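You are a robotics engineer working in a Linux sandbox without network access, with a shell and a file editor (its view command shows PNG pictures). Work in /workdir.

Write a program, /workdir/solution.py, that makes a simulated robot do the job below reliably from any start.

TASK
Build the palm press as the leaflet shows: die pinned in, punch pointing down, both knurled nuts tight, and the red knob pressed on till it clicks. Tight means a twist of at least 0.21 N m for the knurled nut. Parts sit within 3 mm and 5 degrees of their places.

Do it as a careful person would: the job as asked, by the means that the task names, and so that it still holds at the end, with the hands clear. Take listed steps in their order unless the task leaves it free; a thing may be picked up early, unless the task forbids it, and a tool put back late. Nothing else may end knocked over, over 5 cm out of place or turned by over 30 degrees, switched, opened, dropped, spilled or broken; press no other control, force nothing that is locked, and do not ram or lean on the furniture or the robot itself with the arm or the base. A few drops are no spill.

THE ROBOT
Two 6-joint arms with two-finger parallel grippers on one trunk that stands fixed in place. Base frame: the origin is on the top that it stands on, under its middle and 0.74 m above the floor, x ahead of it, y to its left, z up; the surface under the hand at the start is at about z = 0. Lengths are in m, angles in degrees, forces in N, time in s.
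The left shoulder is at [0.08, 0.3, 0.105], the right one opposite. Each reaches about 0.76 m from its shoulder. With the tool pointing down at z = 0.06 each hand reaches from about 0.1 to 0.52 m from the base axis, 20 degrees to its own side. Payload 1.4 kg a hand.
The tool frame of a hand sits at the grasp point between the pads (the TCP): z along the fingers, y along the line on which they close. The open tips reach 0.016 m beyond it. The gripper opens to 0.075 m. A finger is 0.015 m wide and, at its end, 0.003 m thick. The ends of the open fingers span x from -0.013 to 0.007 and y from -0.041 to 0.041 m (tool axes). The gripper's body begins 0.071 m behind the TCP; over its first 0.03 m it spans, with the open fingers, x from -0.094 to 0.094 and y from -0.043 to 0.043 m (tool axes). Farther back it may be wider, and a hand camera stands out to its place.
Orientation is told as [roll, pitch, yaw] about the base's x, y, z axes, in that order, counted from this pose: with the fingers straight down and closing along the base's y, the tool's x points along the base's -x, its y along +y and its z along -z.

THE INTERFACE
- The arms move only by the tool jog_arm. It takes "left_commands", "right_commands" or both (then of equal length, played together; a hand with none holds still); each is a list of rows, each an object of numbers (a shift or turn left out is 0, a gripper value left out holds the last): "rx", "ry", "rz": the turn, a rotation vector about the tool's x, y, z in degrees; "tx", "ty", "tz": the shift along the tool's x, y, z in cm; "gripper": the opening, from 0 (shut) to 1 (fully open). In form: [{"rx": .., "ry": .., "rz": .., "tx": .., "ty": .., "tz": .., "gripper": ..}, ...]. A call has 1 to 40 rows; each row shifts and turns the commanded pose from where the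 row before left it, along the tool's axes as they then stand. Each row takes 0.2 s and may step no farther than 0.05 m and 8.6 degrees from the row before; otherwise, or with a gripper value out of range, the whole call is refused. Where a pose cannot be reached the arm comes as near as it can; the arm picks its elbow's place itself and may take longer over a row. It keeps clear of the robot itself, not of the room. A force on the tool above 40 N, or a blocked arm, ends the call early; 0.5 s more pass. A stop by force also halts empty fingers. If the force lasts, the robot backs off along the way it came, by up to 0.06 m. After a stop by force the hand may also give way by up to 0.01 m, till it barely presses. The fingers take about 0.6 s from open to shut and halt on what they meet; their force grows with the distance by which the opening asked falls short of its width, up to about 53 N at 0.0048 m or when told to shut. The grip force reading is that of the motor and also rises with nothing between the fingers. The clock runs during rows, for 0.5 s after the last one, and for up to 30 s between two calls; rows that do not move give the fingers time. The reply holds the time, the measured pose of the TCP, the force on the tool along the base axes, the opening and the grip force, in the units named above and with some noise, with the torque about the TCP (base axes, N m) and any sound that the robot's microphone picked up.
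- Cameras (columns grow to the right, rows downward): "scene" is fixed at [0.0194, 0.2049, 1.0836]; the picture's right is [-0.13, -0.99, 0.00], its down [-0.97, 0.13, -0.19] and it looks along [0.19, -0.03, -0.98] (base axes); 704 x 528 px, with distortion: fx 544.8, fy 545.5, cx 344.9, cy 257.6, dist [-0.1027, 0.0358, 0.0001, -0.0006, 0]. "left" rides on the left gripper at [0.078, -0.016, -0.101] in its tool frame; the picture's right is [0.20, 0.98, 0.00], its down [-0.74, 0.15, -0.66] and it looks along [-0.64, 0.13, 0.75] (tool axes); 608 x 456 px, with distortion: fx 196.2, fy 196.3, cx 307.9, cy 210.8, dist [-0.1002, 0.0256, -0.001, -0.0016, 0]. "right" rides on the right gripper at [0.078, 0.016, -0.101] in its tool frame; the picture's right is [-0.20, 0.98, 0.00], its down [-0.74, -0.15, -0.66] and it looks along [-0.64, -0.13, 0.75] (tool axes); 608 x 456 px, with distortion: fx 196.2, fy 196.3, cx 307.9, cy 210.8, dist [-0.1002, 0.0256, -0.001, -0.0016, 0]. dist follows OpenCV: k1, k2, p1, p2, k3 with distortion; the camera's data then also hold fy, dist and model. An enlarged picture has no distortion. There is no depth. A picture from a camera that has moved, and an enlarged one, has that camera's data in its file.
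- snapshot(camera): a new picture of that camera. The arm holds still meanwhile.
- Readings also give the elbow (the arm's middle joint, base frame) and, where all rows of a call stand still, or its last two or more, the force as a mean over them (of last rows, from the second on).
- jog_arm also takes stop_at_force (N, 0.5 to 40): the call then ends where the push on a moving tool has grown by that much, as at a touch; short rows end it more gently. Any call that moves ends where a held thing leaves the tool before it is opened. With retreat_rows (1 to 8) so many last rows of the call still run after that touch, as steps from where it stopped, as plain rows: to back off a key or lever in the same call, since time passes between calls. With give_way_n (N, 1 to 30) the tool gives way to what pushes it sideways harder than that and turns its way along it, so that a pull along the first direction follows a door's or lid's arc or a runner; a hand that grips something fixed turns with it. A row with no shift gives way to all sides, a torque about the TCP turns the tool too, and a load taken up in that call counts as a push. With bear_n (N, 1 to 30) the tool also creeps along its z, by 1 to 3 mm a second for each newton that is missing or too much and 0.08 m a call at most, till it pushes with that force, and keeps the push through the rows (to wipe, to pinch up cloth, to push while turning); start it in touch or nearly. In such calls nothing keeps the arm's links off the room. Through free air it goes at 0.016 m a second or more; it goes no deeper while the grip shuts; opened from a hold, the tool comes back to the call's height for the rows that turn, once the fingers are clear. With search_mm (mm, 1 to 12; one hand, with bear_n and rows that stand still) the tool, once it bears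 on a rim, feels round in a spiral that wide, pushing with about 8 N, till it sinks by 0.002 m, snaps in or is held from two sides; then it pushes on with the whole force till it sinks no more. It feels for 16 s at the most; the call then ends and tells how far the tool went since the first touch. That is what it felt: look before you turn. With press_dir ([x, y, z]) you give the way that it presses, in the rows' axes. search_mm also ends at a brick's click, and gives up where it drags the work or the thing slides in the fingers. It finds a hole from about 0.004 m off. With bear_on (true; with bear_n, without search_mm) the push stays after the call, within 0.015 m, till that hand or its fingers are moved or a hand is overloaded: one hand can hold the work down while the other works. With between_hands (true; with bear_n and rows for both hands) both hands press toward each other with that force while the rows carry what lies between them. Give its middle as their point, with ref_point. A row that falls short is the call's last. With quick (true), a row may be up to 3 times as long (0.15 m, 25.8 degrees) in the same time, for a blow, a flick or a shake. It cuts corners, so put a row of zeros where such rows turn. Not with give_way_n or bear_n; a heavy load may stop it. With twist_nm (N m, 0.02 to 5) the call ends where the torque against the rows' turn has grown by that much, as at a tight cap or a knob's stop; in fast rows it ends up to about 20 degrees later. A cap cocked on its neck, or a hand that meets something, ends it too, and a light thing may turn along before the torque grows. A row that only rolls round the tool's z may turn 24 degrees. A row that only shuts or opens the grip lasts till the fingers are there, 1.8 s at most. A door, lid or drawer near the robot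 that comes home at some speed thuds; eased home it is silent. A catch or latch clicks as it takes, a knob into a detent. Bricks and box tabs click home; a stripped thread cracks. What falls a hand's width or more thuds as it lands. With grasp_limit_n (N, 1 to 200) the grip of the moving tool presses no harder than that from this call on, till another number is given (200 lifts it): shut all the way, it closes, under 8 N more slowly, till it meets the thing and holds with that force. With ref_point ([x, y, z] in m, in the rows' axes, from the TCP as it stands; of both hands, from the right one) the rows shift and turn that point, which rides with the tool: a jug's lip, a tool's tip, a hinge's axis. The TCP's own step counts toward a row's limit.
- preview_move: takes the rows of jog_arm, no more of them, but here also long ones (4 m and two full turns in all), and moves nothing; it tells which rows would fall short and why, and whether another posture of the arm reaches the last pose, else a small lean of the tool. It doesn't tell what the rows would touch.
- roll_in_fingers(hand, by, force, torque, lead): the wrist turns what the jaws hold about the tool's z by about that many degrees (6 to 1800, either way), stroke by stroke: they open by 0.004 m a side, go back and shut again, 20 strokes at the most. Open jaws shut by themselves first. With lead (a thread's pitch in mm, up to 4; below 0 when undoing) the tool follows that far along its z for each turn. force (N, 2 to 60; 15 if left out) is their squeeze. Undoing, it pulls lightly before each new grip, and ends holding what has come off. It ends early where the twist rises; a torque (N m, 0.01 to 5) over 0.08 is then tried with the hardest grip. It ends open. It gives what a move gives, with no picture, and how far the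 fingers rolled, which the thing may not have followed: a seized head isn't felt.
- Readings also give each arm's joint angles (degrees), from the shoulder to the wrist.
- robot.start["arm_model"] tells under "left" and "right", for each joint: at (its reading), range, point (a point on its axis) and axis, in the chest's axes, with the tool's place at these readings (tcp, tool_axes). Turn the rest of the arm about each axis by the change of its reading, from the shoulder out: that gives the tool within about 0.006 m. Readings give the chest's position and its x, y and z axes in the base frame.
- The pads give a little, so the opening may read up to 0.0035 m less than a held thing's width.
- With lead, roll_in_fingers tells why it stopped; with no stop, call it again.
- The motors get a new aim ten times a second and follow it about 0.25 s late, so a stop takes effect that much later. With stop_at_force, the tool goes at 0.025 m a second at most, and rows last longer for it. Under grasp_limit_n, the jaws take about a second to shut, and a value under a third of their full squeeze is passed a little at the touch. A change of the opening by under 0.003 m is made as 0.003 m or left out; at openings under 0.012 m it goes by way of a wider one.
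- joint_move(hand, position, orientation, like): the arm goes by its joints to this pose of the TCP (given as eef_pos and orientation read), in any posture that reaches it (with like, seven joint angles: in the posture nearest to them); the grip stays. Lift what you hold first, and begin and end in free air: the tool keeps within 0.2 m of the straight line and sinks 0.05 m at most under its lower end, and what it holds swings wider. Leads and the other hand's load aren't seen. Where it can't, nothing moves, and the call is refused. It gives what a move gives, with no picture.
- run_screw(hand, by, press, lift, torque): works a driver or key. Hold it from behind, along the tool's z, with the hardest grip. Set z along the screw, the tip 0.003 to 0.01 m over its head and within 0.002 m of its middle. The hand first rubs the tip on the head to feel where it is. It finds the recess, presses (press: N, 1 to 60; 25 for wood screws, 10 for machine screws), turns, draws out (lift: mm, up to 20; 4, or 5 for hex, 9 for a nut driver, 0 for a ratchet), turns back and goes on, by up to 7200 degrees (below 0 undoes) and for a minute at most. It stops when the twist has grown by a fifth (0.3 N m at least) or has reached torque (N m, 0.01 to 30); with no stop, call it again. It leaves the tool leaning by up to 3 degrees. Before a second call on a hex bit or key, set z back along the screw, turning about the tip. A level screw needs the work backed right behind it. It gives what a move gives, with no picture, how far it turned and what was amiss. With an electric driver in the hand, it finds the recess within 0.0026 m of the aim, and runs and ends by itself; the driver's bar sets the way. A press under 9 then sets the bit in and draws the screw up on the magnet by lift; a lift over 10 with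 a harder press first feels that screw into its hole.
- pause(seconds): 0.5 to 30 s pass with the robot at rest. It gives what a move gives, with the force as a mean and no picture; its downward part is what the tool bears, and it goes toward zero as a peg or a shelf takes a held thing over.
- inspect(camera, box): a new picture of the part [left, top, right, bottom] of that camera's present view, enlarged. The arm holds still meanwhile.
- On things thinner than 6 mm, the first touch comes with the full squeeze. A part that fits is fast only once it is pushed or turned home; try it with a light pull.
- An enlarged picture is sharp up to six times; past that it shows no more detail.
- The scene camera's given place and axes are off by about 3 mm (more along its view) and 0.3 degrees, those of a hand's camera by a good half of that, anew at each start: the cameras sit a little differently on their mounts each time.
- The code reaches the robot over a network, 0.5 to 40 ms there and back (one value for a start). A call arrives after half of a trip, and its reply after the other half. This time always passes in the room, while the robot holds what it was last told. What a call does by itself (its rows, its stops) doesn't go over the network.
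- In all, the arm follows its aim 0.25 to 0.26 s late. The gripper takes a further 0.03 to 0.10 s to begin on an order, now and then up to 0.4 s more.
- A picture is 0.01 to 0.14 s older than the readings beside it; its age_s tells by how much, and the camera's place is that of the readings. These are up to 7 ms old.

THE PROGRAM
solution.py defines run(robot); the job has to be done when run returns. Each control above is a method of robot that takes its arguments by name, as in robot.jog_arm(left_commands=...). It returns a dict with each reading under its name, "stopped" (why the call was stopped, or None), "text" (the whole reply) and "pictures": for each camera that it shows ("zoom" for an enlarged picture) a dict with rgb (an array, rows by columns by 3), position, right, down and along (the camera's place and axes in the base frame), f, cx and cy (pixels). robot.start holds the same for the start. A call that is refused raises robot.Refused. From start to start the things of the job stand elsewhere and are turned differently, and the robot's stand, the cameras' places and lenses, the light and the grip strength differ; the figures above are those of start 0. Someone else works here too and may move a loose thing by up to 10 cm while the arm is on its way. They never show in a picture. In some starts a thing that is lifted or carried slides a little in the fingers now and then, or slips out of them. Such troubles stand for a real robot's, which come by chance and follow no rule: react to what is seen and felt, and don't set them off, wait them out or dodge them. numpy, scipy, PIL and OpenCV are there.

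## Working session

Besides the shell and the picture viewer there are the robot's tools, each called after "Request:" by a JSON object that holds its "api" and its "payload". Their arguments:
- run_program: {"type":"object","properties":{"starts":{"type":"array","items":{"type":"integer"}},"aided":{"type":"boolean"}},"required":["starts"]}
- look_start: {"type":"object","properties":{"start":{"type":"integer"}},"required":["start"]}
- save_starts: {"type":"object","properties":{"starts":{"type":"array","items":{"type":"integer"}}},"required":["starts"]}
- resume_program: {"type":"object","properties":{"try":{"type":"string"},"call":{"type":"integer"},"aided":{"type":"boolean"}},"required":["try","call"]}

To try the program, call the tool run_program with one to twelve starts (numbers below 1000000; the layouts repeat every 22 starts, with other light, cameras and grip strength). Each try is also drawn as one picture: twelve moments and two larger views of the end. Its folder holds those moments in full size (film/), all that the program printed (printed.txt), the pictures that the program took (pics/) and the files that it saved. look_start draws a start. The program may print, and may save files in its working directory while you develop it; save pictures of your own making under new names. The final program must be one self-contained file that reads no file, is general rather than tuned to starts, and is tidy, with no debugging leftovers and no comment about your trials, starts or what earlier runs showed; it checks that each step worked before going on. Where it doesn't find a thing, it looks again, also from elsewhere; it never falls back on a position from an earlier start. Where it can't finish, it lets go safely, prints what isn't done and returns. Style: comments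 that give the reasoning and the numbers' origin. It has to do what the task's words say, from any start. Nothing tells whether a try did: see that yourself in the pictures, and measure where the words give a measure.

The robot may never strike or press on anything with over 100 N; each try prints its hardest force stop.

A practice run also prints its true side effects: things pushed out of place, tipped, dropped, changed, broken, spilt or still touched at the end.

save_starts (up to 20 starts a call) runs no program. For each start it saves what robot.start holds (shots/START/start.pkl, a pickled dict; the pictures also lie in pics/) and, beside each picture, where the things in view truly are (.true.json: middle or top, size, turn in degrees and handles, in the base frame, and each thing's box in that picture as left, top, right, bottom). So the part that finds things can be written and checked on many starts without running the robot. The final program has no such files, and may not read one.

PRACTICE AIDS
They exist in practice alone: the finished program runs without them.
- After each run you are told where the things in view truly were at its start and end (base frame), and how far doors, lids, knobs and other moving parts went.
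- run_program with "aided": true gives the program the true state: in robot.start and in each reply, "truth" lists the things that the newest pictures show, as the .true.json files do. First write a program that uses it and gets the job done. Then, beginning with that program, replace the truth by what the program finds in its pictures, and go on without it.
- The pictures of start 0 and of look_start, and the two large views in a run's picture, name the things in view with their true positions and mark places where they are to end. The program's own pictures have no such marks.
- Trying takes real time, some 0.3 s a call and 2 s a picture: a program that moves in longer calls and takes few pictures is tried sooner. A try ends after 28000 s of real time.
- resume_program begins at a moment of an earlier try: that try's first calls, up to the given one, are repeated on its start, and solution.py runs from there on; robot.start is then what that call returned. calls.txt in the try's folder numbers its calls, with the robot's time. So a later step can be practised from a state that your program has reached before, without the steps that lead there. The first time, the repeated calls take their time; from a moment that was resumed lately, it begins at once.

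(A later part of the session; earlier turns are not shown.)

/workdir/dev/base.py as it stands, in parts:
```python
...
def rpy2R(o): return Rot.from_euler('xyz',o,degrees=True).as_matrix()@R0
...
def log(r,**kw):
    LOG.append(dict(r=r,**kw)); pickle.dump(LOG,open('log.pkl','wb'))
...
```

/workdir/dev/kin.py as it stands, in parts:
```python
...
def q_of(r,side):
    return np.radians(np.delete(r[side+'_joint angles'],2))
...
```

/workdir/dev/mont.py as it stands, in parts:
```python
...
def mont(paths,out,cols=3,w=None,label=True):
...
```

View /workdir/view/a.png

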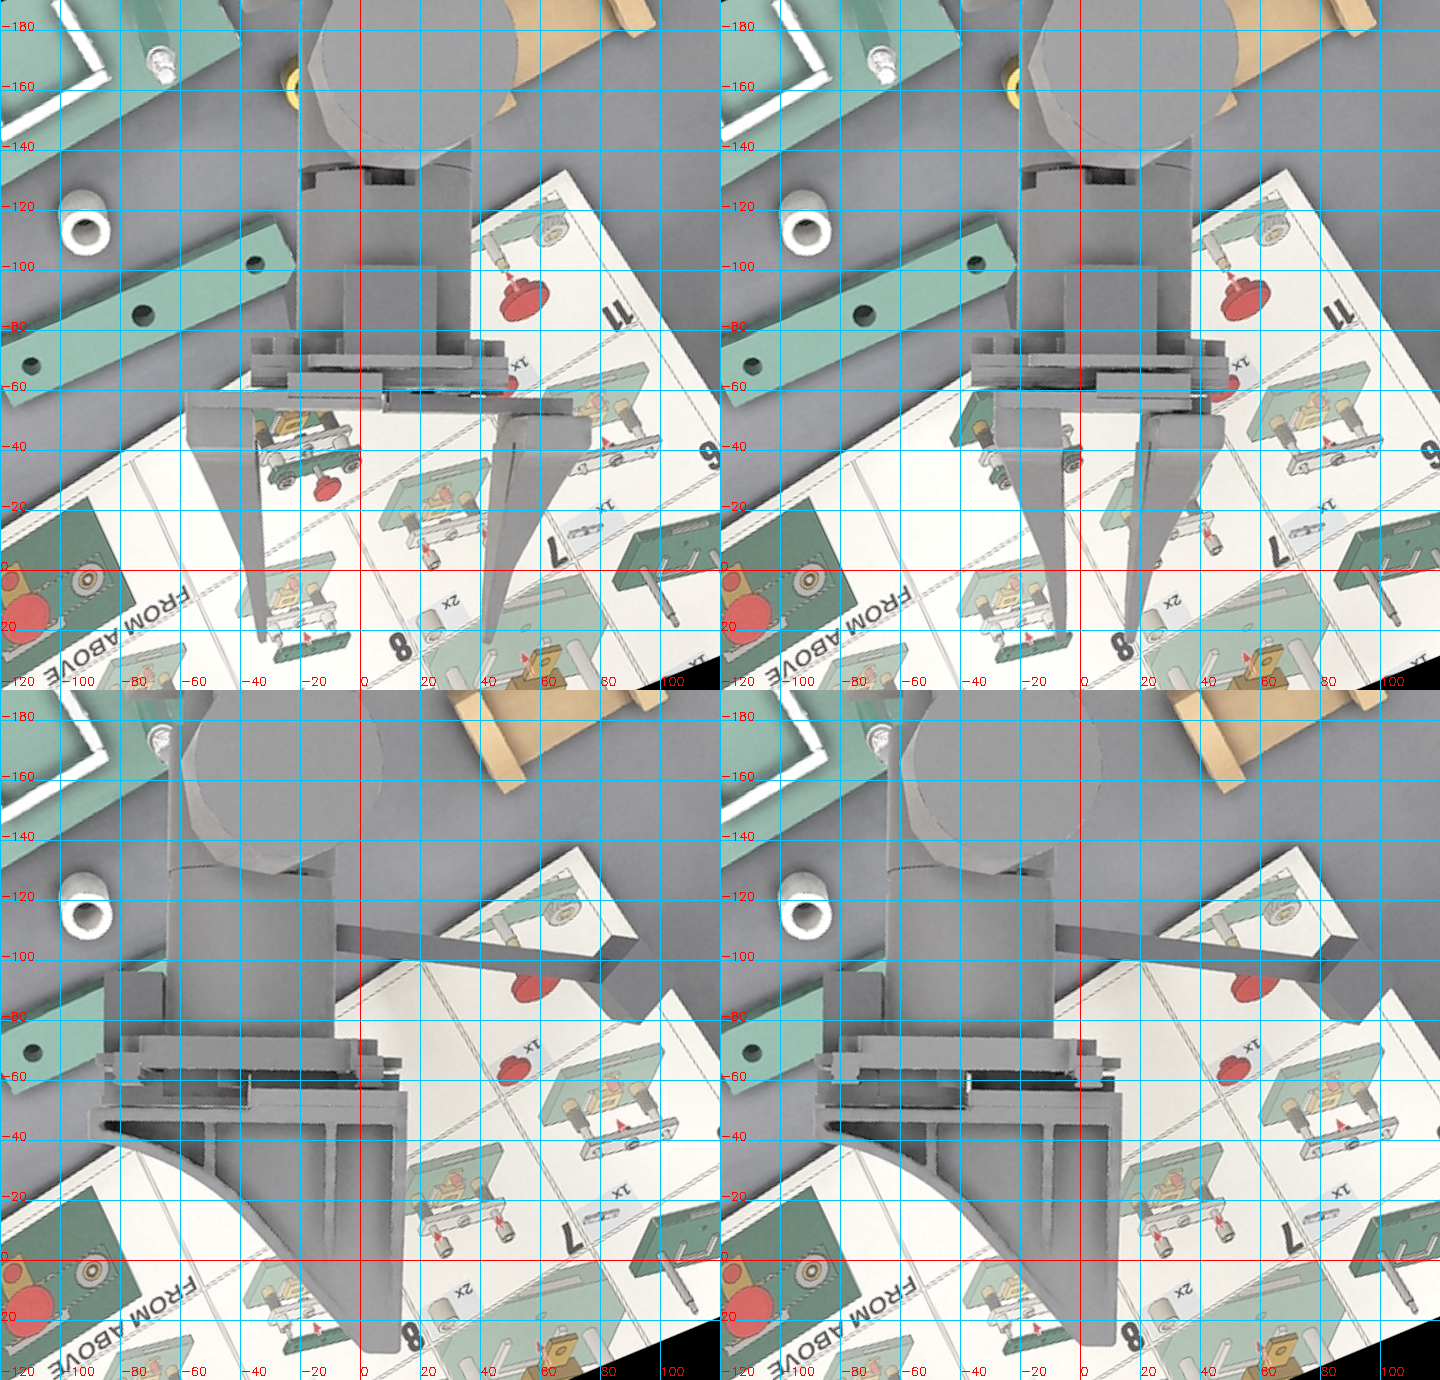

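View /workdir/view/b.png

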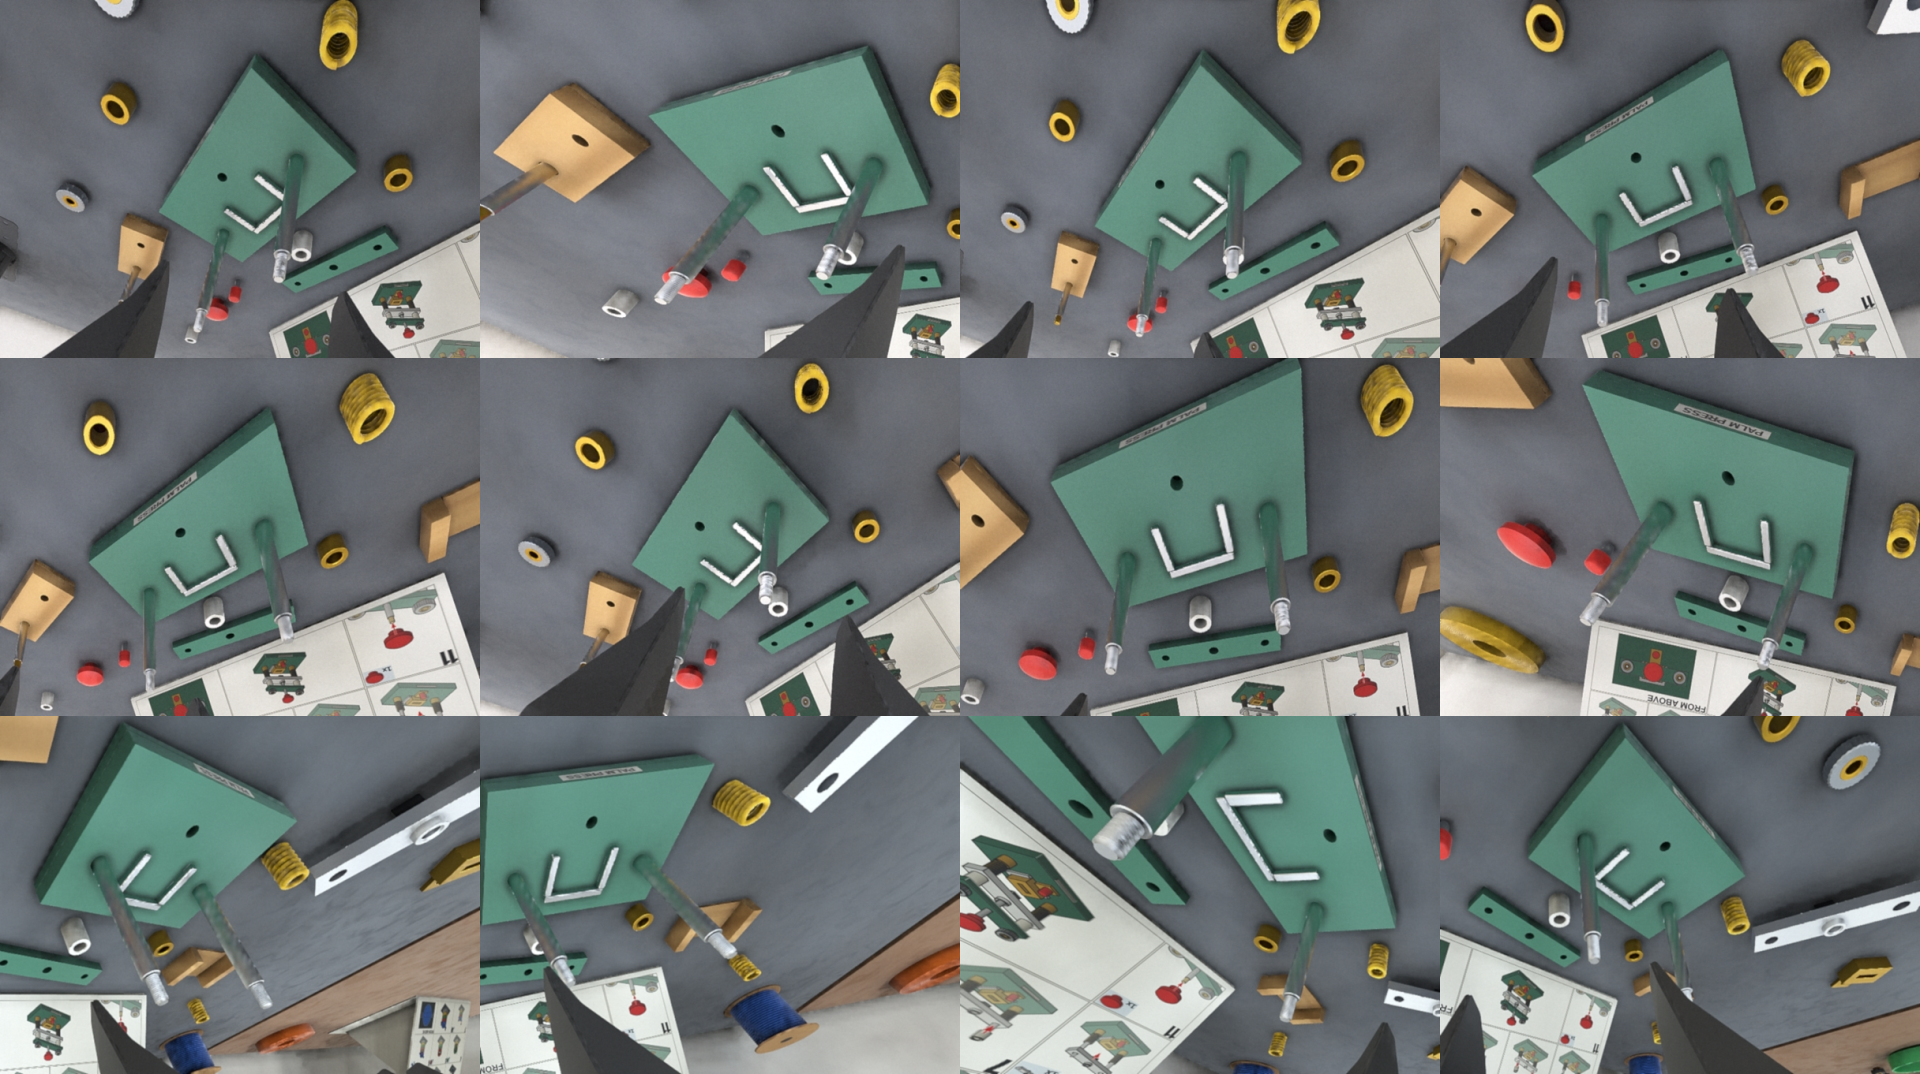

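```bash
cd /workdir; cat > dev/vis.py <<'E'
import numpy as np, cv2
from scipy.spatial.transform import Rotation as Rot
def pose(R=np.eye(3),p=(0,0,0)):
    T=np.eye(4);T[:3,:3]=R;T[:3,3]=p;return T
def inv(T): return pose(T[:3,:3].T,-T[:3,:3].T@T[:3,3])
def apply(T,P): return np.asarray(P)@T[:3,:3].T+T[:3,3]
def expm(v): return cv2.Rodrigues(np.asarray(v,float))[0]
def logm(R): return Rot.from_matrix(R).as_rotvec()
class Pic:
    def __init__(s,d):
        s.rgb=d['rgb'];s.h,s.w=s.rgb.shape[:2]
        u,_,vt=np.linalg.svd(np.array([d['right'],d['down'],d['along']]).T)
        s.T=pose(u@vt,d['position']);s.f=np.array([d['f'],d.get('fy',d['f'])]);s.c=np.array([d['cx'],d['cy']])
        s.dist=np.array(d['dist'],float) if 'dist' in d else None
        s._sm={}
    def project(s,P):
        Q=apply(inv(s.T),P);z=np.maximum(Q[...,2],1e-4);x,y=Q[...,0]/z,Q[...,1]/z
        if s.dist is not None:
            k1,k2,p1,p2,_=s.dist;r2=x*x+y*y;k=1+k1*r2+k2*r2*r2
            x,y=x*k+2*p1*x*y+p2*(r2+2*x*x),y*k+p1*(r2+2*y*y)+2*p2*x*y
        return np.stack([x,y],-1)*s.f+s.c
    def smooth(s,sig):
        if sig not in s._sm: s._sm[sig]=cv2.GaussianBlur(s.rgb.astype(np.float32),(0,0),sig)
        return s._sm[sig]
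class Box:
    def __init__(s,x,y,z,edges=True): s.lo,s.hi=np.array([x,y,z]).T/1000;s.edges=edges
    def outline(s,eye,step):
        P,T=[],[]
        for a in range(3):
            b,c=(a+1)%3,(a+2)%3;n=max(2,int((s.hi[a]-s.lo[a])/step))
            for vb,fb in((s.lo[b],eye[b]<s.lo[b]),(s.hi[b],eye[b]>s.hi[b])):
                for vc,fc in((s.lo[c],eye[c]<s.lo[c]),(s.hi[c],eye[c]>s.hi[c])):
                    if not(fb or fc):continue
                    p=np.zeros((n,3));p[:,a]=s.lo[a]+(np.arange(n)+.5)/n*(s.hi[a]-s.lo[a]);p[:,b]=vb;p[:,c]=vc
                    P.append(p);T.append(np.tile(np.eye(3)[a],(n,1)))
        return np.vstack(P),np.vstack(T)
    def hides(s,eye,P):
        d=P-eye;d=np.where(abs(d)<1e-9,1e-9,d)
        a,b=(s.lo+2e-4-eye)/d,(s.hi-2e-4-eye)/d
        t0,t1=np.minimum(a,b).max(1),np.maximum(a,b).min(1)
        return (t0<t1)&(t0<1)&(t1>0)
class Cyl:
    def __init__(s,x,y,d,z,edges=True): s.c=np.array([x,y])/1000;s.r=d/2000;s.z=np.array(z)/1000;s.edges=edges
    def ring(s,z,step):
        n=max(12,int(2*np.pi*s.r/step));a=(np.arange(n)+.5)*2*np.pi/n;u=np.c_[np.cos(a),np.sin(a),0*a]
        return np.r_[s.c,z]+s.r*u,np.c_[-u[:,1],u[:,0],0*a],u
    def outline(s,eye,step):
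        P,T=[],[]
        for z,face in((s.z[0],eye[2]<s.z[0]),(s.z[1],eye[2]>s.z[1])):
            p,t,u=s.ring(z,step);k=face|(((eye-p)*u).sum(1)>0);P.append(p[k]);T.append(t[k])
        d=eye[:2]-s.c;D=np.hypot(*d)
        if D>s.r*1.05:
            n=max(2,int((s.z[1]-s.z[0])/step));z=s.z[0]+(np.arange(n)+.5)/n*(s.z[1]-s.z[0])
            for sg in(1,-1):
                a=np.arctan2(d[1],d[0])+sg*np.arccos(s.r/D)
                P.append(np.c_[np.tile(s.c+s.r*np.array([np.cos(a),np.sin(a)]),(n,1)),z]);T.append(np.tile([0,0,1.],(n,1)))
        return np.vstack(P),np.vstack(T)
    def hides(s,eye,P):
        d=P-eye;e=eye[:2]-s.c;A=(d[:,:2]**2).sum(1)+1e-12;B=d[:,:2]@e;disc=B*B-A*(e@e-(s.r-2e-4)**2);q=np.sqrt(np.maximum(disc,0))
        dz=np.where(abs(d[:,2])<1e-9,1e-9,d[:,2]);a,b=(s.z[0]+2e-4-eye[2])/dz,(s.z[1]-2e-4-eye[2])/dz
        t0,t1=np.maximum((-B-q)/A,np.minimum(a,b)),np.minimum((-B+q)/A,np.maximum(a,b))
        return (disc>0)&(t0<t1)&(t0<1)&(t1>0)
class Hole(Cyl):
    def __init__(s,x,y,d,z): super().__init__(x,y,d,(z,z))
    def outline(s,eye,step):
        p,t,_=s.ring(s.z[0],step);k=slice(None) if eye[2]>s.z[0] else slice(0);return p[k],t[k]
    def hides(s,eye,P): return np.zeros(len(P),bool)
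def outline(model,T,pic,px=4):
    eye=apply(inv(T),pic.T[:3,3]);step=px*np.linalg.norm(eye)/pic.f[0]
    o=[m.outline(eye,step) for m in model if m.edges];P,D=np.vstack([a for a,b in o]),np.vstack([b for a,b in o])
    ids=np.concatenate([np.full(len(a),i) for i,(a,b) in enumerate(o)])
    k=np.ones(len(P),bool)
    for m in model:k&=~m.hides(eye,P)
    P,D,ids=apply(T,P[k]),D[k]@T[:3,:3].T,ids[k]
    uv=pic.project(P);t=pic.project(P+1e-4*D)-uv;t/=np.linalg.norm(t,axis=1)[:,None]+1e-12
    k=(uv>3).all(1)&(uv<[pic.w-4,pic.h-4]).all(1)&(apply(inv(pic.T),P)[:,2]>.01)
    return P[k],uv[k],np.c_[-t[:,1],t[:,0]][k],ids[k]
def find_edges(pic,uv,n,reach,sig=1.0):
    s=np.arange(-reach-1,reach+1.01,.5);t=np.c_[n[:,1],-n[:,0]];prof=0
    for o in(-1.5,0,1.5):
        m=(uv[:,None]+s[None,:,None]*n[:,None]+o*t[:,None]).astype(np.float32)
        prof=prof+cv2.remap(pic.smooth(sig),m[...,0],m[...,1],cv2.INTER_CUBIC,borderMode=cv2.BORDER_REPLICATE)/3
    g=np.linalg.norm(prof[:,2:]-prof[:,:-2],axis=2);s=s[1:-1]
    peak=(g[:,1:-1]>=g[:,:-2])&(g[:,1:-1]>g[:,2:])
    sc=np.where(peak,np.sqrt(g[:,1:-1])*np.exp(-.5*(s[1:-1]/(.7*reach))**2),0);i=sc.argmax(1)+1;r=np.arange(len(i))
    a,b,c=g[r,i-1],g[r,i],g[r,i+1]
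    return s[i]+.25*(a-c)/np.minimum(a-2*b+c,-1e-6),np.where(sc.max(1)>0,b,0)
def fit(model,T,pic,sigma,reaches=(12,8,5,3,3,2,2),hidden=None):
    T0=T;prior=np.diag(1/np.asarray(sigma,float)**2)
    for reach in reaches:
        P,uv,n,ids=outline(model,T,pic)
        if hidden is not None: k=~hidden(P);P,uv,n,ids=P[k],uv[k],n[k],ids[k]
        d,g=find_edges(pic,uv,n,reach)
        c=T[:3,3];J=np.empty((len(P),6))
        for a in range(3):
            e=np.eye(3)[a]*1e-5
            J[:,a]=((pic.project(P+e)-uv)*n).sum(1)/1e-5;J[:,3+a]=((pic.project(P+np.cross(e,P-c))-uv)*n).sum(1)/1e-5
        x0=np.r_[c-T0[:3,3],logm(T[:3,:3]@T0[:3,:3].T)];x=np.zeros(6);w0=np.clip((g-1.5)/5,0,1)
        for sc in(reach*.6,reach*.4,reach*.25,reach*.25):
            w=w0/(1+((d-J@x)/sc)**2)**2;H=(J*w[:,None]).T@J/4+prior
            x=np.linalg.solve(H,(J*w[:,None]).T@d/4-prior@x0)
        T=pose(expm(x[3:])@T[:3,:3],c+x[:3])
    res=d-J@x
    return T,np.mean((abs(res)<1)&(g>3)),np.linalg.inv(H),(res,g,ids,P)
def draw(pic,items,scale=1):
    im=cv2.resize(pic.rgb[...,::-1],None,fx=scale,fy=scale,interpolation=cv2.INTER_CUBIC)
    for model,T in items:
        for u in outline(model,T,pic,3)[1]: cv2.circle(im,tuple(np.round(((u+.5)*scale-.5)*16).astype(int)),8,(255,0,255),-1,cv2.LINE_AA,4)
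    return im
E
cat > dev/cal1.py <<'E'
import sys;sys.path.insert(0,'/workdir/dev')
from base import *;from vis import *;from mont import mont
np.set_printoptions(precision=1,suppress=True,linewidth=200)
BASE=[Box((-55,55),(-85,85),(0,16)),Hole(-26,0,9,16),Box((31,36),(-28,28),(16,22)),Box((-6,31),(23,28),(16,22)),Box((-6,31),(-28,-23),(16,22))]
for y in(58,-58): BASE+=[Cyl(12,y,12,(16,130)),Cyl(12,y,8,(130,148))]
LG=pickle.load(open('/workdir/runs/006_start0/log.pkl','rb'))
TB=pose(p=[.285,.08,0]);ims=[];out=[]
for e in LG[4:]:
    pic=Pic(e['r']['pictures']['zoom'])
    # coarse: turn about the camera
    P,uv,n,_=outline(BASE[:5],TB,pic,6)
    im=pic.smooth(3.);gx,gy=np.gradient(im,axis=1),np.gradient(im,axis=0)
    best=(0,)
    C=pic.T[:3,3];Rc=pic.T[:3,:3]
    for a in np.arange(-7,7.1,.5):
      for b in np.arange(-7,7.1,.5):
       for c in(-4,-2,0,2,4):
        Q=expm(Rc@np.radians([a,b,c]));u=np.round(pic.project((P-C)@Q.T+C)).astype(int);k=(u>=0).all(1)&(u<[pic.w,pic.h]).all(1);u=u[k]
        s=np.minimum(np.linalg.norm(gx[u[:,1],u[:,0]]*n[k,:1]+gy[u[:,1],u[:,0]]*n[k,1:],axis=1),5).sum()
        if s>best[0]:best=(s,Q)
    Q=best[1];T=pose(Q,C-Q@C)@TB
    T,sc,cov,_=fit(BASE,T,pic,[.02]*3+[.1]*3,(12,12,8,8,5,5,3,3,2,2))
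    E=TB@inv(T);side=e['side'];p=np.array(e['arm'][side+'_eef_pos']);R=rpy2R(e['arm'][side+'_orientation'])
    print(side,'%.2f'%sc,'tcp err',(apply(E,p)-p)*1000,'rot',np.degrees(logm(E[:3,:3])),'tool',np.degrees(R.T@logm(E[:3,:3])),'sd',np.sqrt(np.diag(cov))[:3]*1000,np.degrees(q_of(e['arm'],side)))
    ims.append(draw(pic,[(BASE,T)]));out.append((side,e['arm'],T,pic.T,sc))
pickle.dump(out,open('/workdir/dev/cal1.pkl','wb'))
mont([ims[i] for i in(1,6,7,16,18,19)],'/workdir/view/a.png',3)
E
time python3 dev/cal1.py
```

```text
left 0.71 tcp err [ -0.5   6.3 -12.7] rot [1.  2.5 1.1] tool [ 1.2  1.9 -1.9] sd [0.2 0.4 0.5] [ 26.6 -13.3  97.   78.   73.3 -35.1]
left 0.71 tcp err [-0.3  4.6 -7.4] rot [0.8 2.8 1.7] tool [ 0.1  2.9 -1.7] sd [0.2 0.4 0.4] [ 15.8 -10.7  95.1  81.7  89.5  -9.7]
left 0.66 tcp err [ -0.2   7.3 -11.6] rot [1.8 2.8 1.2] tool [ 1.1  2.5 -2.2] sd [0.3 0.4 0.6] [ 34.7 -17.   91.3  83.   70.2 -32.4]
left 0.67 tcp err [  3.7  11.5 -11.8] rot [2.5 1.1 1.5] tool [-1.5  2.6 -0.7] sd [0.3 0.2 0.4] [ 59.1  -3.1  88.1  79.6 102.2  17.7]
left 0.74 tcp err [  3.9  11.7 -14.2] rot [2.8 0.9 1.3] tool [-1.5  2.8 -0.5] sd [0.4 0.2 0.5] [ 69.3 -13.6  88.1  78.6 100.   15.1]
left 0.71 tcp err [  1.4   8.4 -10. ] rot [1.7 2.1 1.6] tool [ 0.6  2.5 -1.8] sd [0.1 0.3 0.5] [ 35.2   2.5  85.   82.9  85.2 -25. ]
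left 0.68 tcp err [  1.3  10.2 -13.2] rot [2.2 1.4 1.4] tool [-1.6  2.4 -0.7] sd [0.2 0.1 0.4] [ 52.4  -3.2  78.1  82.  100.5  18.6]
left 0.64 tcp err [  0.2   9.6 -14.3] rot [1.  2.  1.2] tool [-1.5  1.9 -0.8] sd [0.4 0.3 0.5] [ 35.7 -29.5 104.5  78.1 100.2  32.8]
left 0.71 tcp err [  1.2   8.4 -10.2] rot [2.3 2.4 1.4] tool [ 0.3  3.2 -1.6] sd [0.3 0.3 0.5] [ 42.5 -12.9  98.   75.1  83.5 -16.4]
left 0.69 tcp err [  0.    8.3 -10.9] rot [1.1 2.2 1.6] tool [ 0.1  2.5 -1.6] sd [0.1 0.3 0.4] [ 29.5  -0.9  83.6  80.6  89.3 -10.6]
left 0.74 tcp err [ 1.3  7.8 -9.7] rot [1.6 2.2 1.6] tool [ 0.6  2.6 -1.7] sd [0.1 0.3 0.5] [ 34.   10.1  75.5  83.5  87.8 -22.6]
left 0.67 tcp err [ -0.3   8.9 -14.2] rot [1.  2.2 1.2] tool [-1.4  2.1 -0.9] sd [0.3 0.2 0.4] [ 34.8 -23.9  97.8  78.6  98.1  29. ]
left 0.66 tcp err [ 0.9  7.3 -8.8] rot [1.7 2.6 1.7] tool [ 0.7  3.1 -1.6] sd [0.3 0.4 0.5] [ 35.3 -13.4  93.2  83.7  90.5 -19.8]
left 0.65 tcp err [  2.2  11.2 -11.8] rot [1.9 1.5 1.4] tool [-2.2  1.6 -0.4] sd [0.2 0.1 0.3] [ 49.5  -8.6  97.2  76.1 108.9  43.8]
left 0.66 tcp err [  2.8  11.5 -13.1] rot [2.1 1.2 1.3] tool [-2.1  1.8 -0.4] sd [0.3 0.1 0.3] [ 55.7 -16.2  99.3  76.5 106.8  35.1]
left 0.61 tcp err [-1.4  3.1 -8.9] rot [0.1 2.8 1.4] tool [ 0.5  2.5 -1.8] sd [0.4 0.5 0.6] [  6.5 -25.6 107.2  83.1  81.8 -16. ]
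right 0.66 tcp err [-8.2  5.7  1.9] rot [ 2.5 -2.3 -0.6] tool [-0.6 -3.3  0.6] sd [0.2 0.4 0.4] [ 35.3 -10.8 103.5  60.4  85.4   4.8]
right 0.62 tcp err [-7.7 10.4 -4.1] rot [ 3.4 -1.9 -0.3] tool [-2.9 -2.5  0.8] sd [0.3 0.3 0.5] [47.4  0.7 87.9 76.5 94.7 37.3]
right 0.41 tcp err [-2.4  3.5  8.7] rot [ 4.3  3.1 -0.2] tool [-2.1 -4.8  1. ] sd [0.3 0.3 0.6] [ 71.3  20.   63.   79.1  82.1 -27.7]
right 0.65 tcp err [-9.9  8.5 -0.8] rot [ 3.2 -1.3 -1.1] tool [-0.4 -3.2  1.6] sd [0.3 0.5 0.7] [52.2  6.8 75.5 78.1 94.5 -0.6]
right 0.47 tcp err [-3.1  2.8 -2.1] rot [ 4.2 -0.4  0. ] tool [-3.9 -1.3  0.9] sd [0.2 0.4 0.6] [45.2 12.1 65.9 84.4 92.4 33.5]
right 0.71 tcp err [-9.2  8.7 -3.1] rot [ 3.3 -1.7 -0.8] tool [ 1.8 -3.4  0.3] sd [0.2 0.4 0.5] [ 53.1  -2.2  87.9  76.2  80.1 -33.2]
right 0.61 tcp err [-12.7   9.7  -0.6] rot [ 3.1 -0.8 -0.8] tool [ 0.2 -3.2  0.7] sd [0.4 0.3 0.5] [63.5  1.3 87.  68.9 84.3 -8.5]
right 0.67 tcp err [-10.5   9.5  -2. ] rot [ 2.9 -1.5 -0.8] tool [-1.4 -3.   0.8] sd [0.2 0.2 0.5] [53.  19.8 65.2 78.5 88.1 20.5]
right 0.64 tcp err [-11.6  11.   -1.7] rot [ 3.2 -1.5 -0.9] tool [-2.4 -2.2  1.7] sd [0.2 0.3 0.5] [ 51.7   9.4  75.4  79.9 100.5  37.8]
right 0.72 tcp err [-10.    8.9   2.9] rot [ 2.7 -1.5 -0.7] tool [-0.9 -2.9  1.1] sd [0.2 0.4 0.6] [45.1  0.5 75.2 79.2 92.1  7.5]
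right 0.68 tcp err [-9.3  6.6  1. ] rot [ 3.1 -1.9 -0.9] tool [-0.3 -3.4  1.6] sd [0.2 0.5 0.5] [42.8 -6.4 88.6 69.8 94.6 -2.2]
right 0.67 tcp err [-7.6  7.4 -4. ] rot [ 3.3 -1.9 -1.3] tool [ 0.2 -3.6  1.7] sd [0.1 0.4 0.5] [ 46.8  21.2  63.   83.2  94.7 -12. ]
right 0.70 tcp err [-14.6  11.   -2.6] rot [ 3.3 -0.6 -0.9] tool [-1.6 -2.4  2. ] sd [0.3 0.1 0.4] [ 68.7  14.2  73.3  67.  106.4  30. ]
right 0.56 tcp err [-5.7 12.5  1.1] rot [ 2.3  0.9 -1.8] tool [-1.5 -0.9  2.4] sd [0.2 0.3 0.5] [59.1 23.9 58.3 82.9 99.   8.9]
right 0.61 tcp err [-15.4  10.3   0.2] rot [ 3.5 -0.4 -0.7] tool [-1.8 -2.7  1.4] sd [0.5 0.3 0.5] [ 67.3 -10.6  95.5  68.   96.3  25.4]
right 0.65 tcp err [-11.1   7.1  -2.9] rot [ 3.3 -1.7 -0.7] tool [ 1.3 -3.6 -0.3] sd [0.2 0.3 0.6] [ 55.4  12.7  66.4  78.2  72.3 -22.4]
real	0m22.346s
user	0m22.028s
sys	0m0.332s
```

View /workdir/view/a.png

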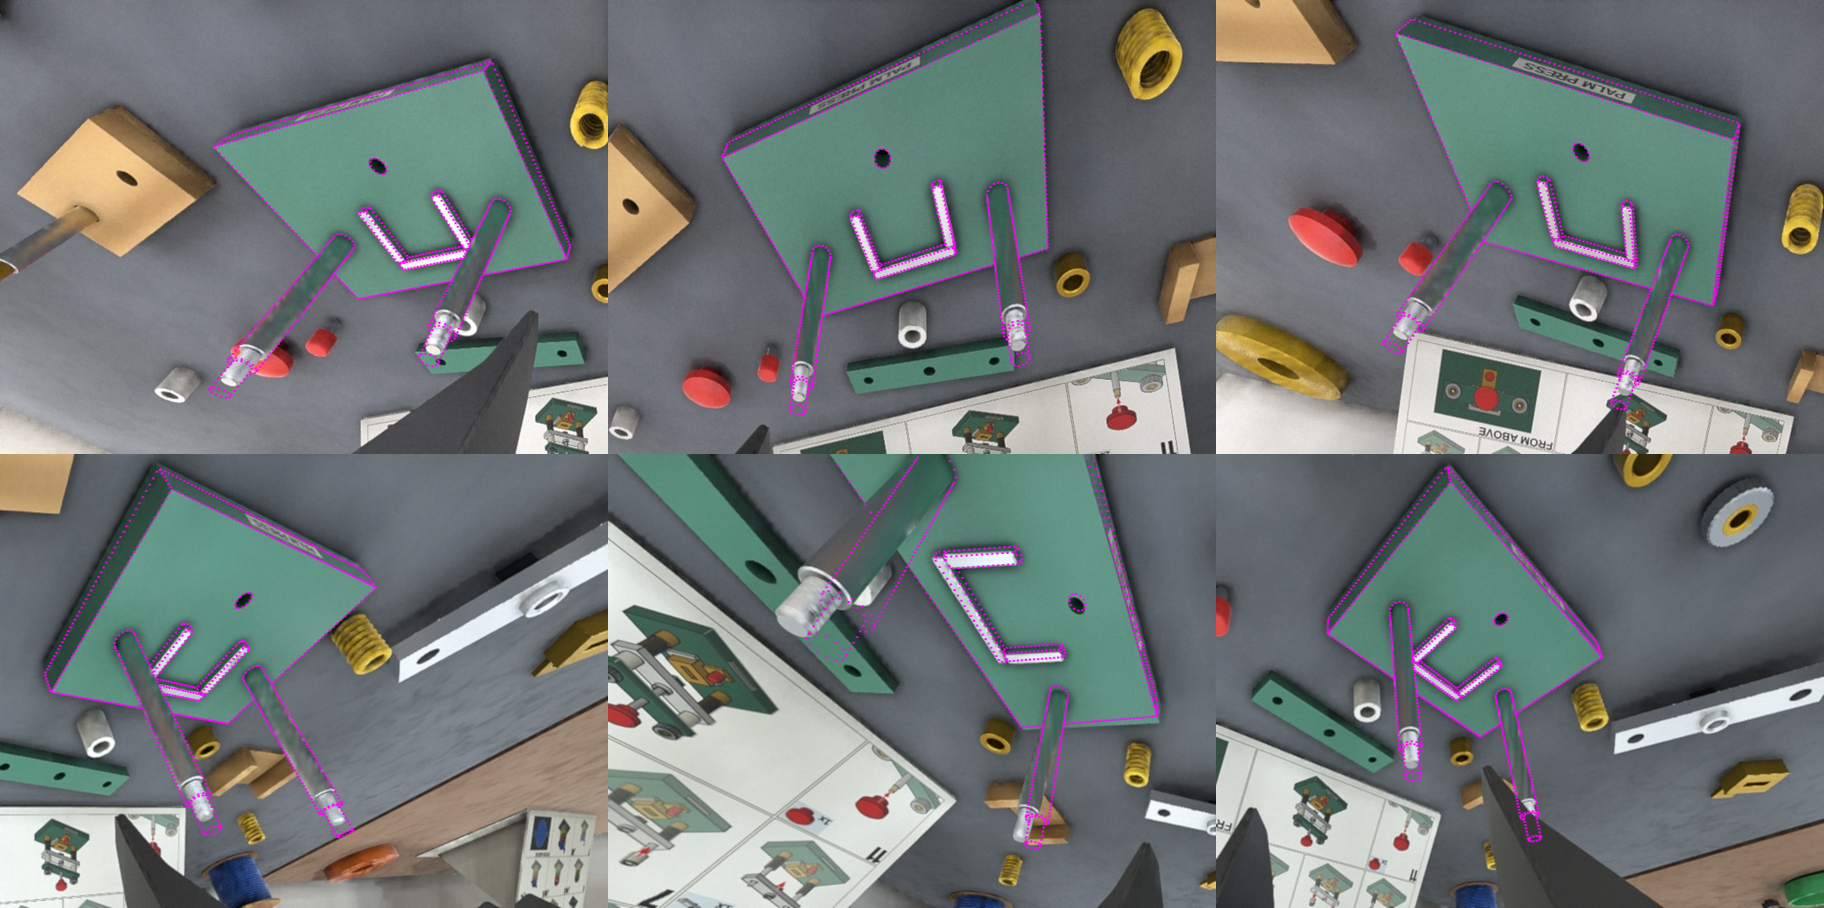

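```bash
cd /workdir; cat > dev/dims.py <<'E'
import numpy as np
from vis import *
from scipy.spatial import cKDTree
def fit_dims(make,par,views,free,sigma=[.02]*3+[.1]*3,iters=(6,4,3,3,2,2),verbose=True):
    "views: list of [pic,T]"
    par=dict(par)
    for reach in iters:
        H=np.eye(len(free))*1e-3;b=np.zeros(len(free));sc=[]
        model=make(**par)
        for v in views:
            pic=v[0];T,s,_,_=fit(model,v[1],pic,sigma,(reach,reach));v[1]=T;sc.append(s)
            P,uv,n,ids=outline(model,T,pic);d,g=find_edges(pic,uv,n,reach)
            J=np.empty((len(P),6+len(free)));c=T[:3,3]
            for a in range(3):
                e=np.eye(3)[a]*1e-5
                J[:,a]=((pic.project(P+e)-uv)*n).sum(1)/1e-5;J[:,3+a]=((pic.project(P+np.cross(e,P-c))-uv)*n).sum(1)/1e-5
            ok=np.ones(len(P),bool)
            for j,k in enumerate(free):
                p2=dict(par);p2[k]+=.02;P2,uv2,n2,id2=outline(make(**p2),T,pic)
                dd,i=cKDTree(np.c_[P2,id2]).query(np.c_[P,ids]);J[:,6+j]=((uv2[i]-uv)*n).sum(1)/.02;ok&=dd<1e-4
            w=ok*np.clip((g-1.5)/5,0,1)/(1+(d/(reach*.5))**2)**2
            A=(J*w[:,None]).T@J;r=(J*w[:,None]).T@d;A[:6,:6]+=4*np.diag(1/np.array(sigma)**2)
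            K=A[6:,:6]@np.linalg.inv(A[:6,:6]);H+=A[6:,6:]-K@A[:6,6:];b+=r[6:]-K@r[:6]
        x=np.linalg.solve(H,b)
        for j,k in enumerate(free): par[k]+=1.3*x[j]
        if verbose: print(reach,'%.2f'%np.mean(sc),{k:round(float(par[k]),2) for k in free})
    return par
E
cat > dev/cal2.py <<'E'
import sys;sys.path.insert(0,'/workdir/dev')
from base import *;from dims import *;from mont import mont
np.set_printoptions(precision=1,suppress=True,linewidth=200)
def make(t,hx,hd,fx0,fx1,fx2,fy0,fy1,ft,px,py,pd,sd,sz,top):
    B=[Box((-55,55),(-85,85),(0,t)),Hole(hx,0,hd,t),Box((fx1,fx2),(-fy1,fy1),(t,t+ft)),Box((fx0,fx1),(fy0,fy1),(t,t+ft)),Box((fx0,fx1),(-fy1,-fy0),(t,t+ft))]
    for y in(py,-py): B+=[Cyl(px,y,pd,(t,t+sz)),Cyl(px,y,sd,(t+sz,t+top))]
    return B
par=dict(t=20,hx=-26,hd=9,fx0=-6,fx1=31,fx2=36,fy0=23,fy1=28,ft=6,px=12,py=58,pd=12,sd=8,sz=110,top=128)
LG=pickle.load(open('/workdir/runs/006_start0/log.pkl','rb'))[4:]
O=pickle.load(open('/workdir/dev/cal1.pkl','rb'))
views=[[Pic(e['r']['pictures']['zoom']),o[2]@pose(p=[0,0,-.004])] for e,o in zip(LG,O)]
good=[v for v,o in zip(views,O) if o[4]>.6]
par=fit_dims(make,par,good,list(par),iters=(6,5,4,4,3,3,2,2))
BASE=make(**par);ims=[]
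for v,o in zip(views,O):
    v[1],s,_,_=fit(BASE,v[1],v[0],[.02]*3+[.1]*3,(16,16,12,8,5,3,2,2));ims.append(draw(v[0],[(BASE,v[1])]));v.append(s)
pickle.dump([(o[0],o[1],v[1],v[0].T,v[2]) for v,o in zip(views,O)],open('/workdir/dev/cal2.pkl','wb'))
print([round(v[2],2) for v in views])
mont([ims[i] for i in(1,7,18)],'/workdir/view/a.png',3)
E
time python3 dev/cal2.py
```

```text
6 0.71 {'t': 21.48, 'hx': -26.0, 'hd': 8.39, 'fx0': -5.39, 'fx1': 31.26, 'fx2': 37.11, 'fy0': 23.1, 'fy1': 28.29, 'ft': 4.83, 'px': 12.07, 'py': 58.15, 'pd': 11.68, 'sd': 7.61, 'sz': 109.58, 'top': 127.6}
5 0.75 {'t': 21.34, 'hx': -26.05, 'hd': 8.56, 'fx0': -5.31, 'fx1': 31.16, 'fx2': 36.94, 'fy0': 23.01, 'fy1': 28.36, 'ft': 4.98, 'px': 11.99, 'py': 58.17, 'pd': 11.69, 'sd': 7.62, 'sz': 109.37, 'top': 127.42}
4 0.77 {'t': 21.37, 'hx': -26.04, 'hd': 8.52, 'fx0': -5.43, 'fx1': 30.93, 'fx2': 36.87, 'fy0': 22.9, 'fy1': 28.46, 'ft': 5.15, 'px': 11.94, 'py': 58.16, 'pd': 11.74, 'sd': 7.73, 'sz': 109.26, 'top': 127.31}
4 0.78 {'t': 21.36, 'hx': -26.05, 'hd': 8.53, 'fx0': -5.47, 'fx1': 30.8, 'fx2': 36.79, 'fy0': 22.87, 'fy1': 28.5, 'ft': 5.24, 'px': 11.93, 'py': 58.15, 'pd': 11.76, 'sd': 7.74, 'sz': 109.13, 'top': 127.24}
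3 0.79 {'t': 21.37, 'hx': -26.05, 'hd': 8.52, 'fx0': -5.56, 'fx1': 30.66, 'fx2': 36.76, 'fy0': 22.83, 'fy1': 28.58, 'ft': 5.32, 'px': 11.89, 'py': 58.13, 'pd': 11.83, 'sd': 7.82, 'sz': 109.16, 'top': 127.21}
3 0.79 {'t': 21.36, 'hx': -26.06, 'hd': 8.53, 'fx0': -5.6, 'fx1': 30.59, 'fx2': 36.73, 'fy0': 22.82, 'fy1': 28.61, 'ft': 5.35, 'px': 11.88, 'py': 58.12, 'pd': 11.85, 'sd': 7.84, 'sz': 109.16, 'top': 127.19}
2 0.79 {'t': 21.36, 'hx': -26.05, 'hd': 8.53, 'fx0': -5.64, 'fx1': 30.6, 'fx2': 36.75, 'fy0': 22.84, 'fy1': 28.69, 'ft': 5.32, 'px': 11.88, 'py': 58.1, 'pd': 11.9, 'sd': 7.9, 'sz': 109.16, 'top': 127.17}
2 0.79 {'t': 21.37, 'hx': -26.05, 'hd': 8.52, 'fx0': -5.66, 'fx1': 30.62, 'fx2': 36.75, 'fy0': 22.84, 'fy1': 28.71, 'ft': 5.32, 'px': 11.88, 'py': 58.09, 'pd': 11.93, 'sd': 7.91, 'sz': 109.18, 'top': 127.2}
[np.float64(0.81), np.float64(0.82), np.float64(0.77), np.float64(0.78), np.float64(0.78), np.float64(0.78), np.float64(0.78), np.float64(0.78), np.float64(0.79), np.float64(0.78), np.float64(0.79), np.float64(0.78), np.float64(0.74), np.float64(0.79), np.float64(0.78), np.float64(0.78), np.float64(0.81), np.float64(0.81), np.float64(0.52), np.float64(0.76), np.float64(0.77), np.float64(0.83), np.float64(0.8), np.float64(0.77), np.float64(0.78), np.float64(0.78), np.float64(0.79), np.float64(0.79), np.float64(0.8), np.float64(0.73), np.float64(0.82), np.float64(0.74)]
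real	0m15.262s
user	0m15.161s
sys	0m0.276s
```

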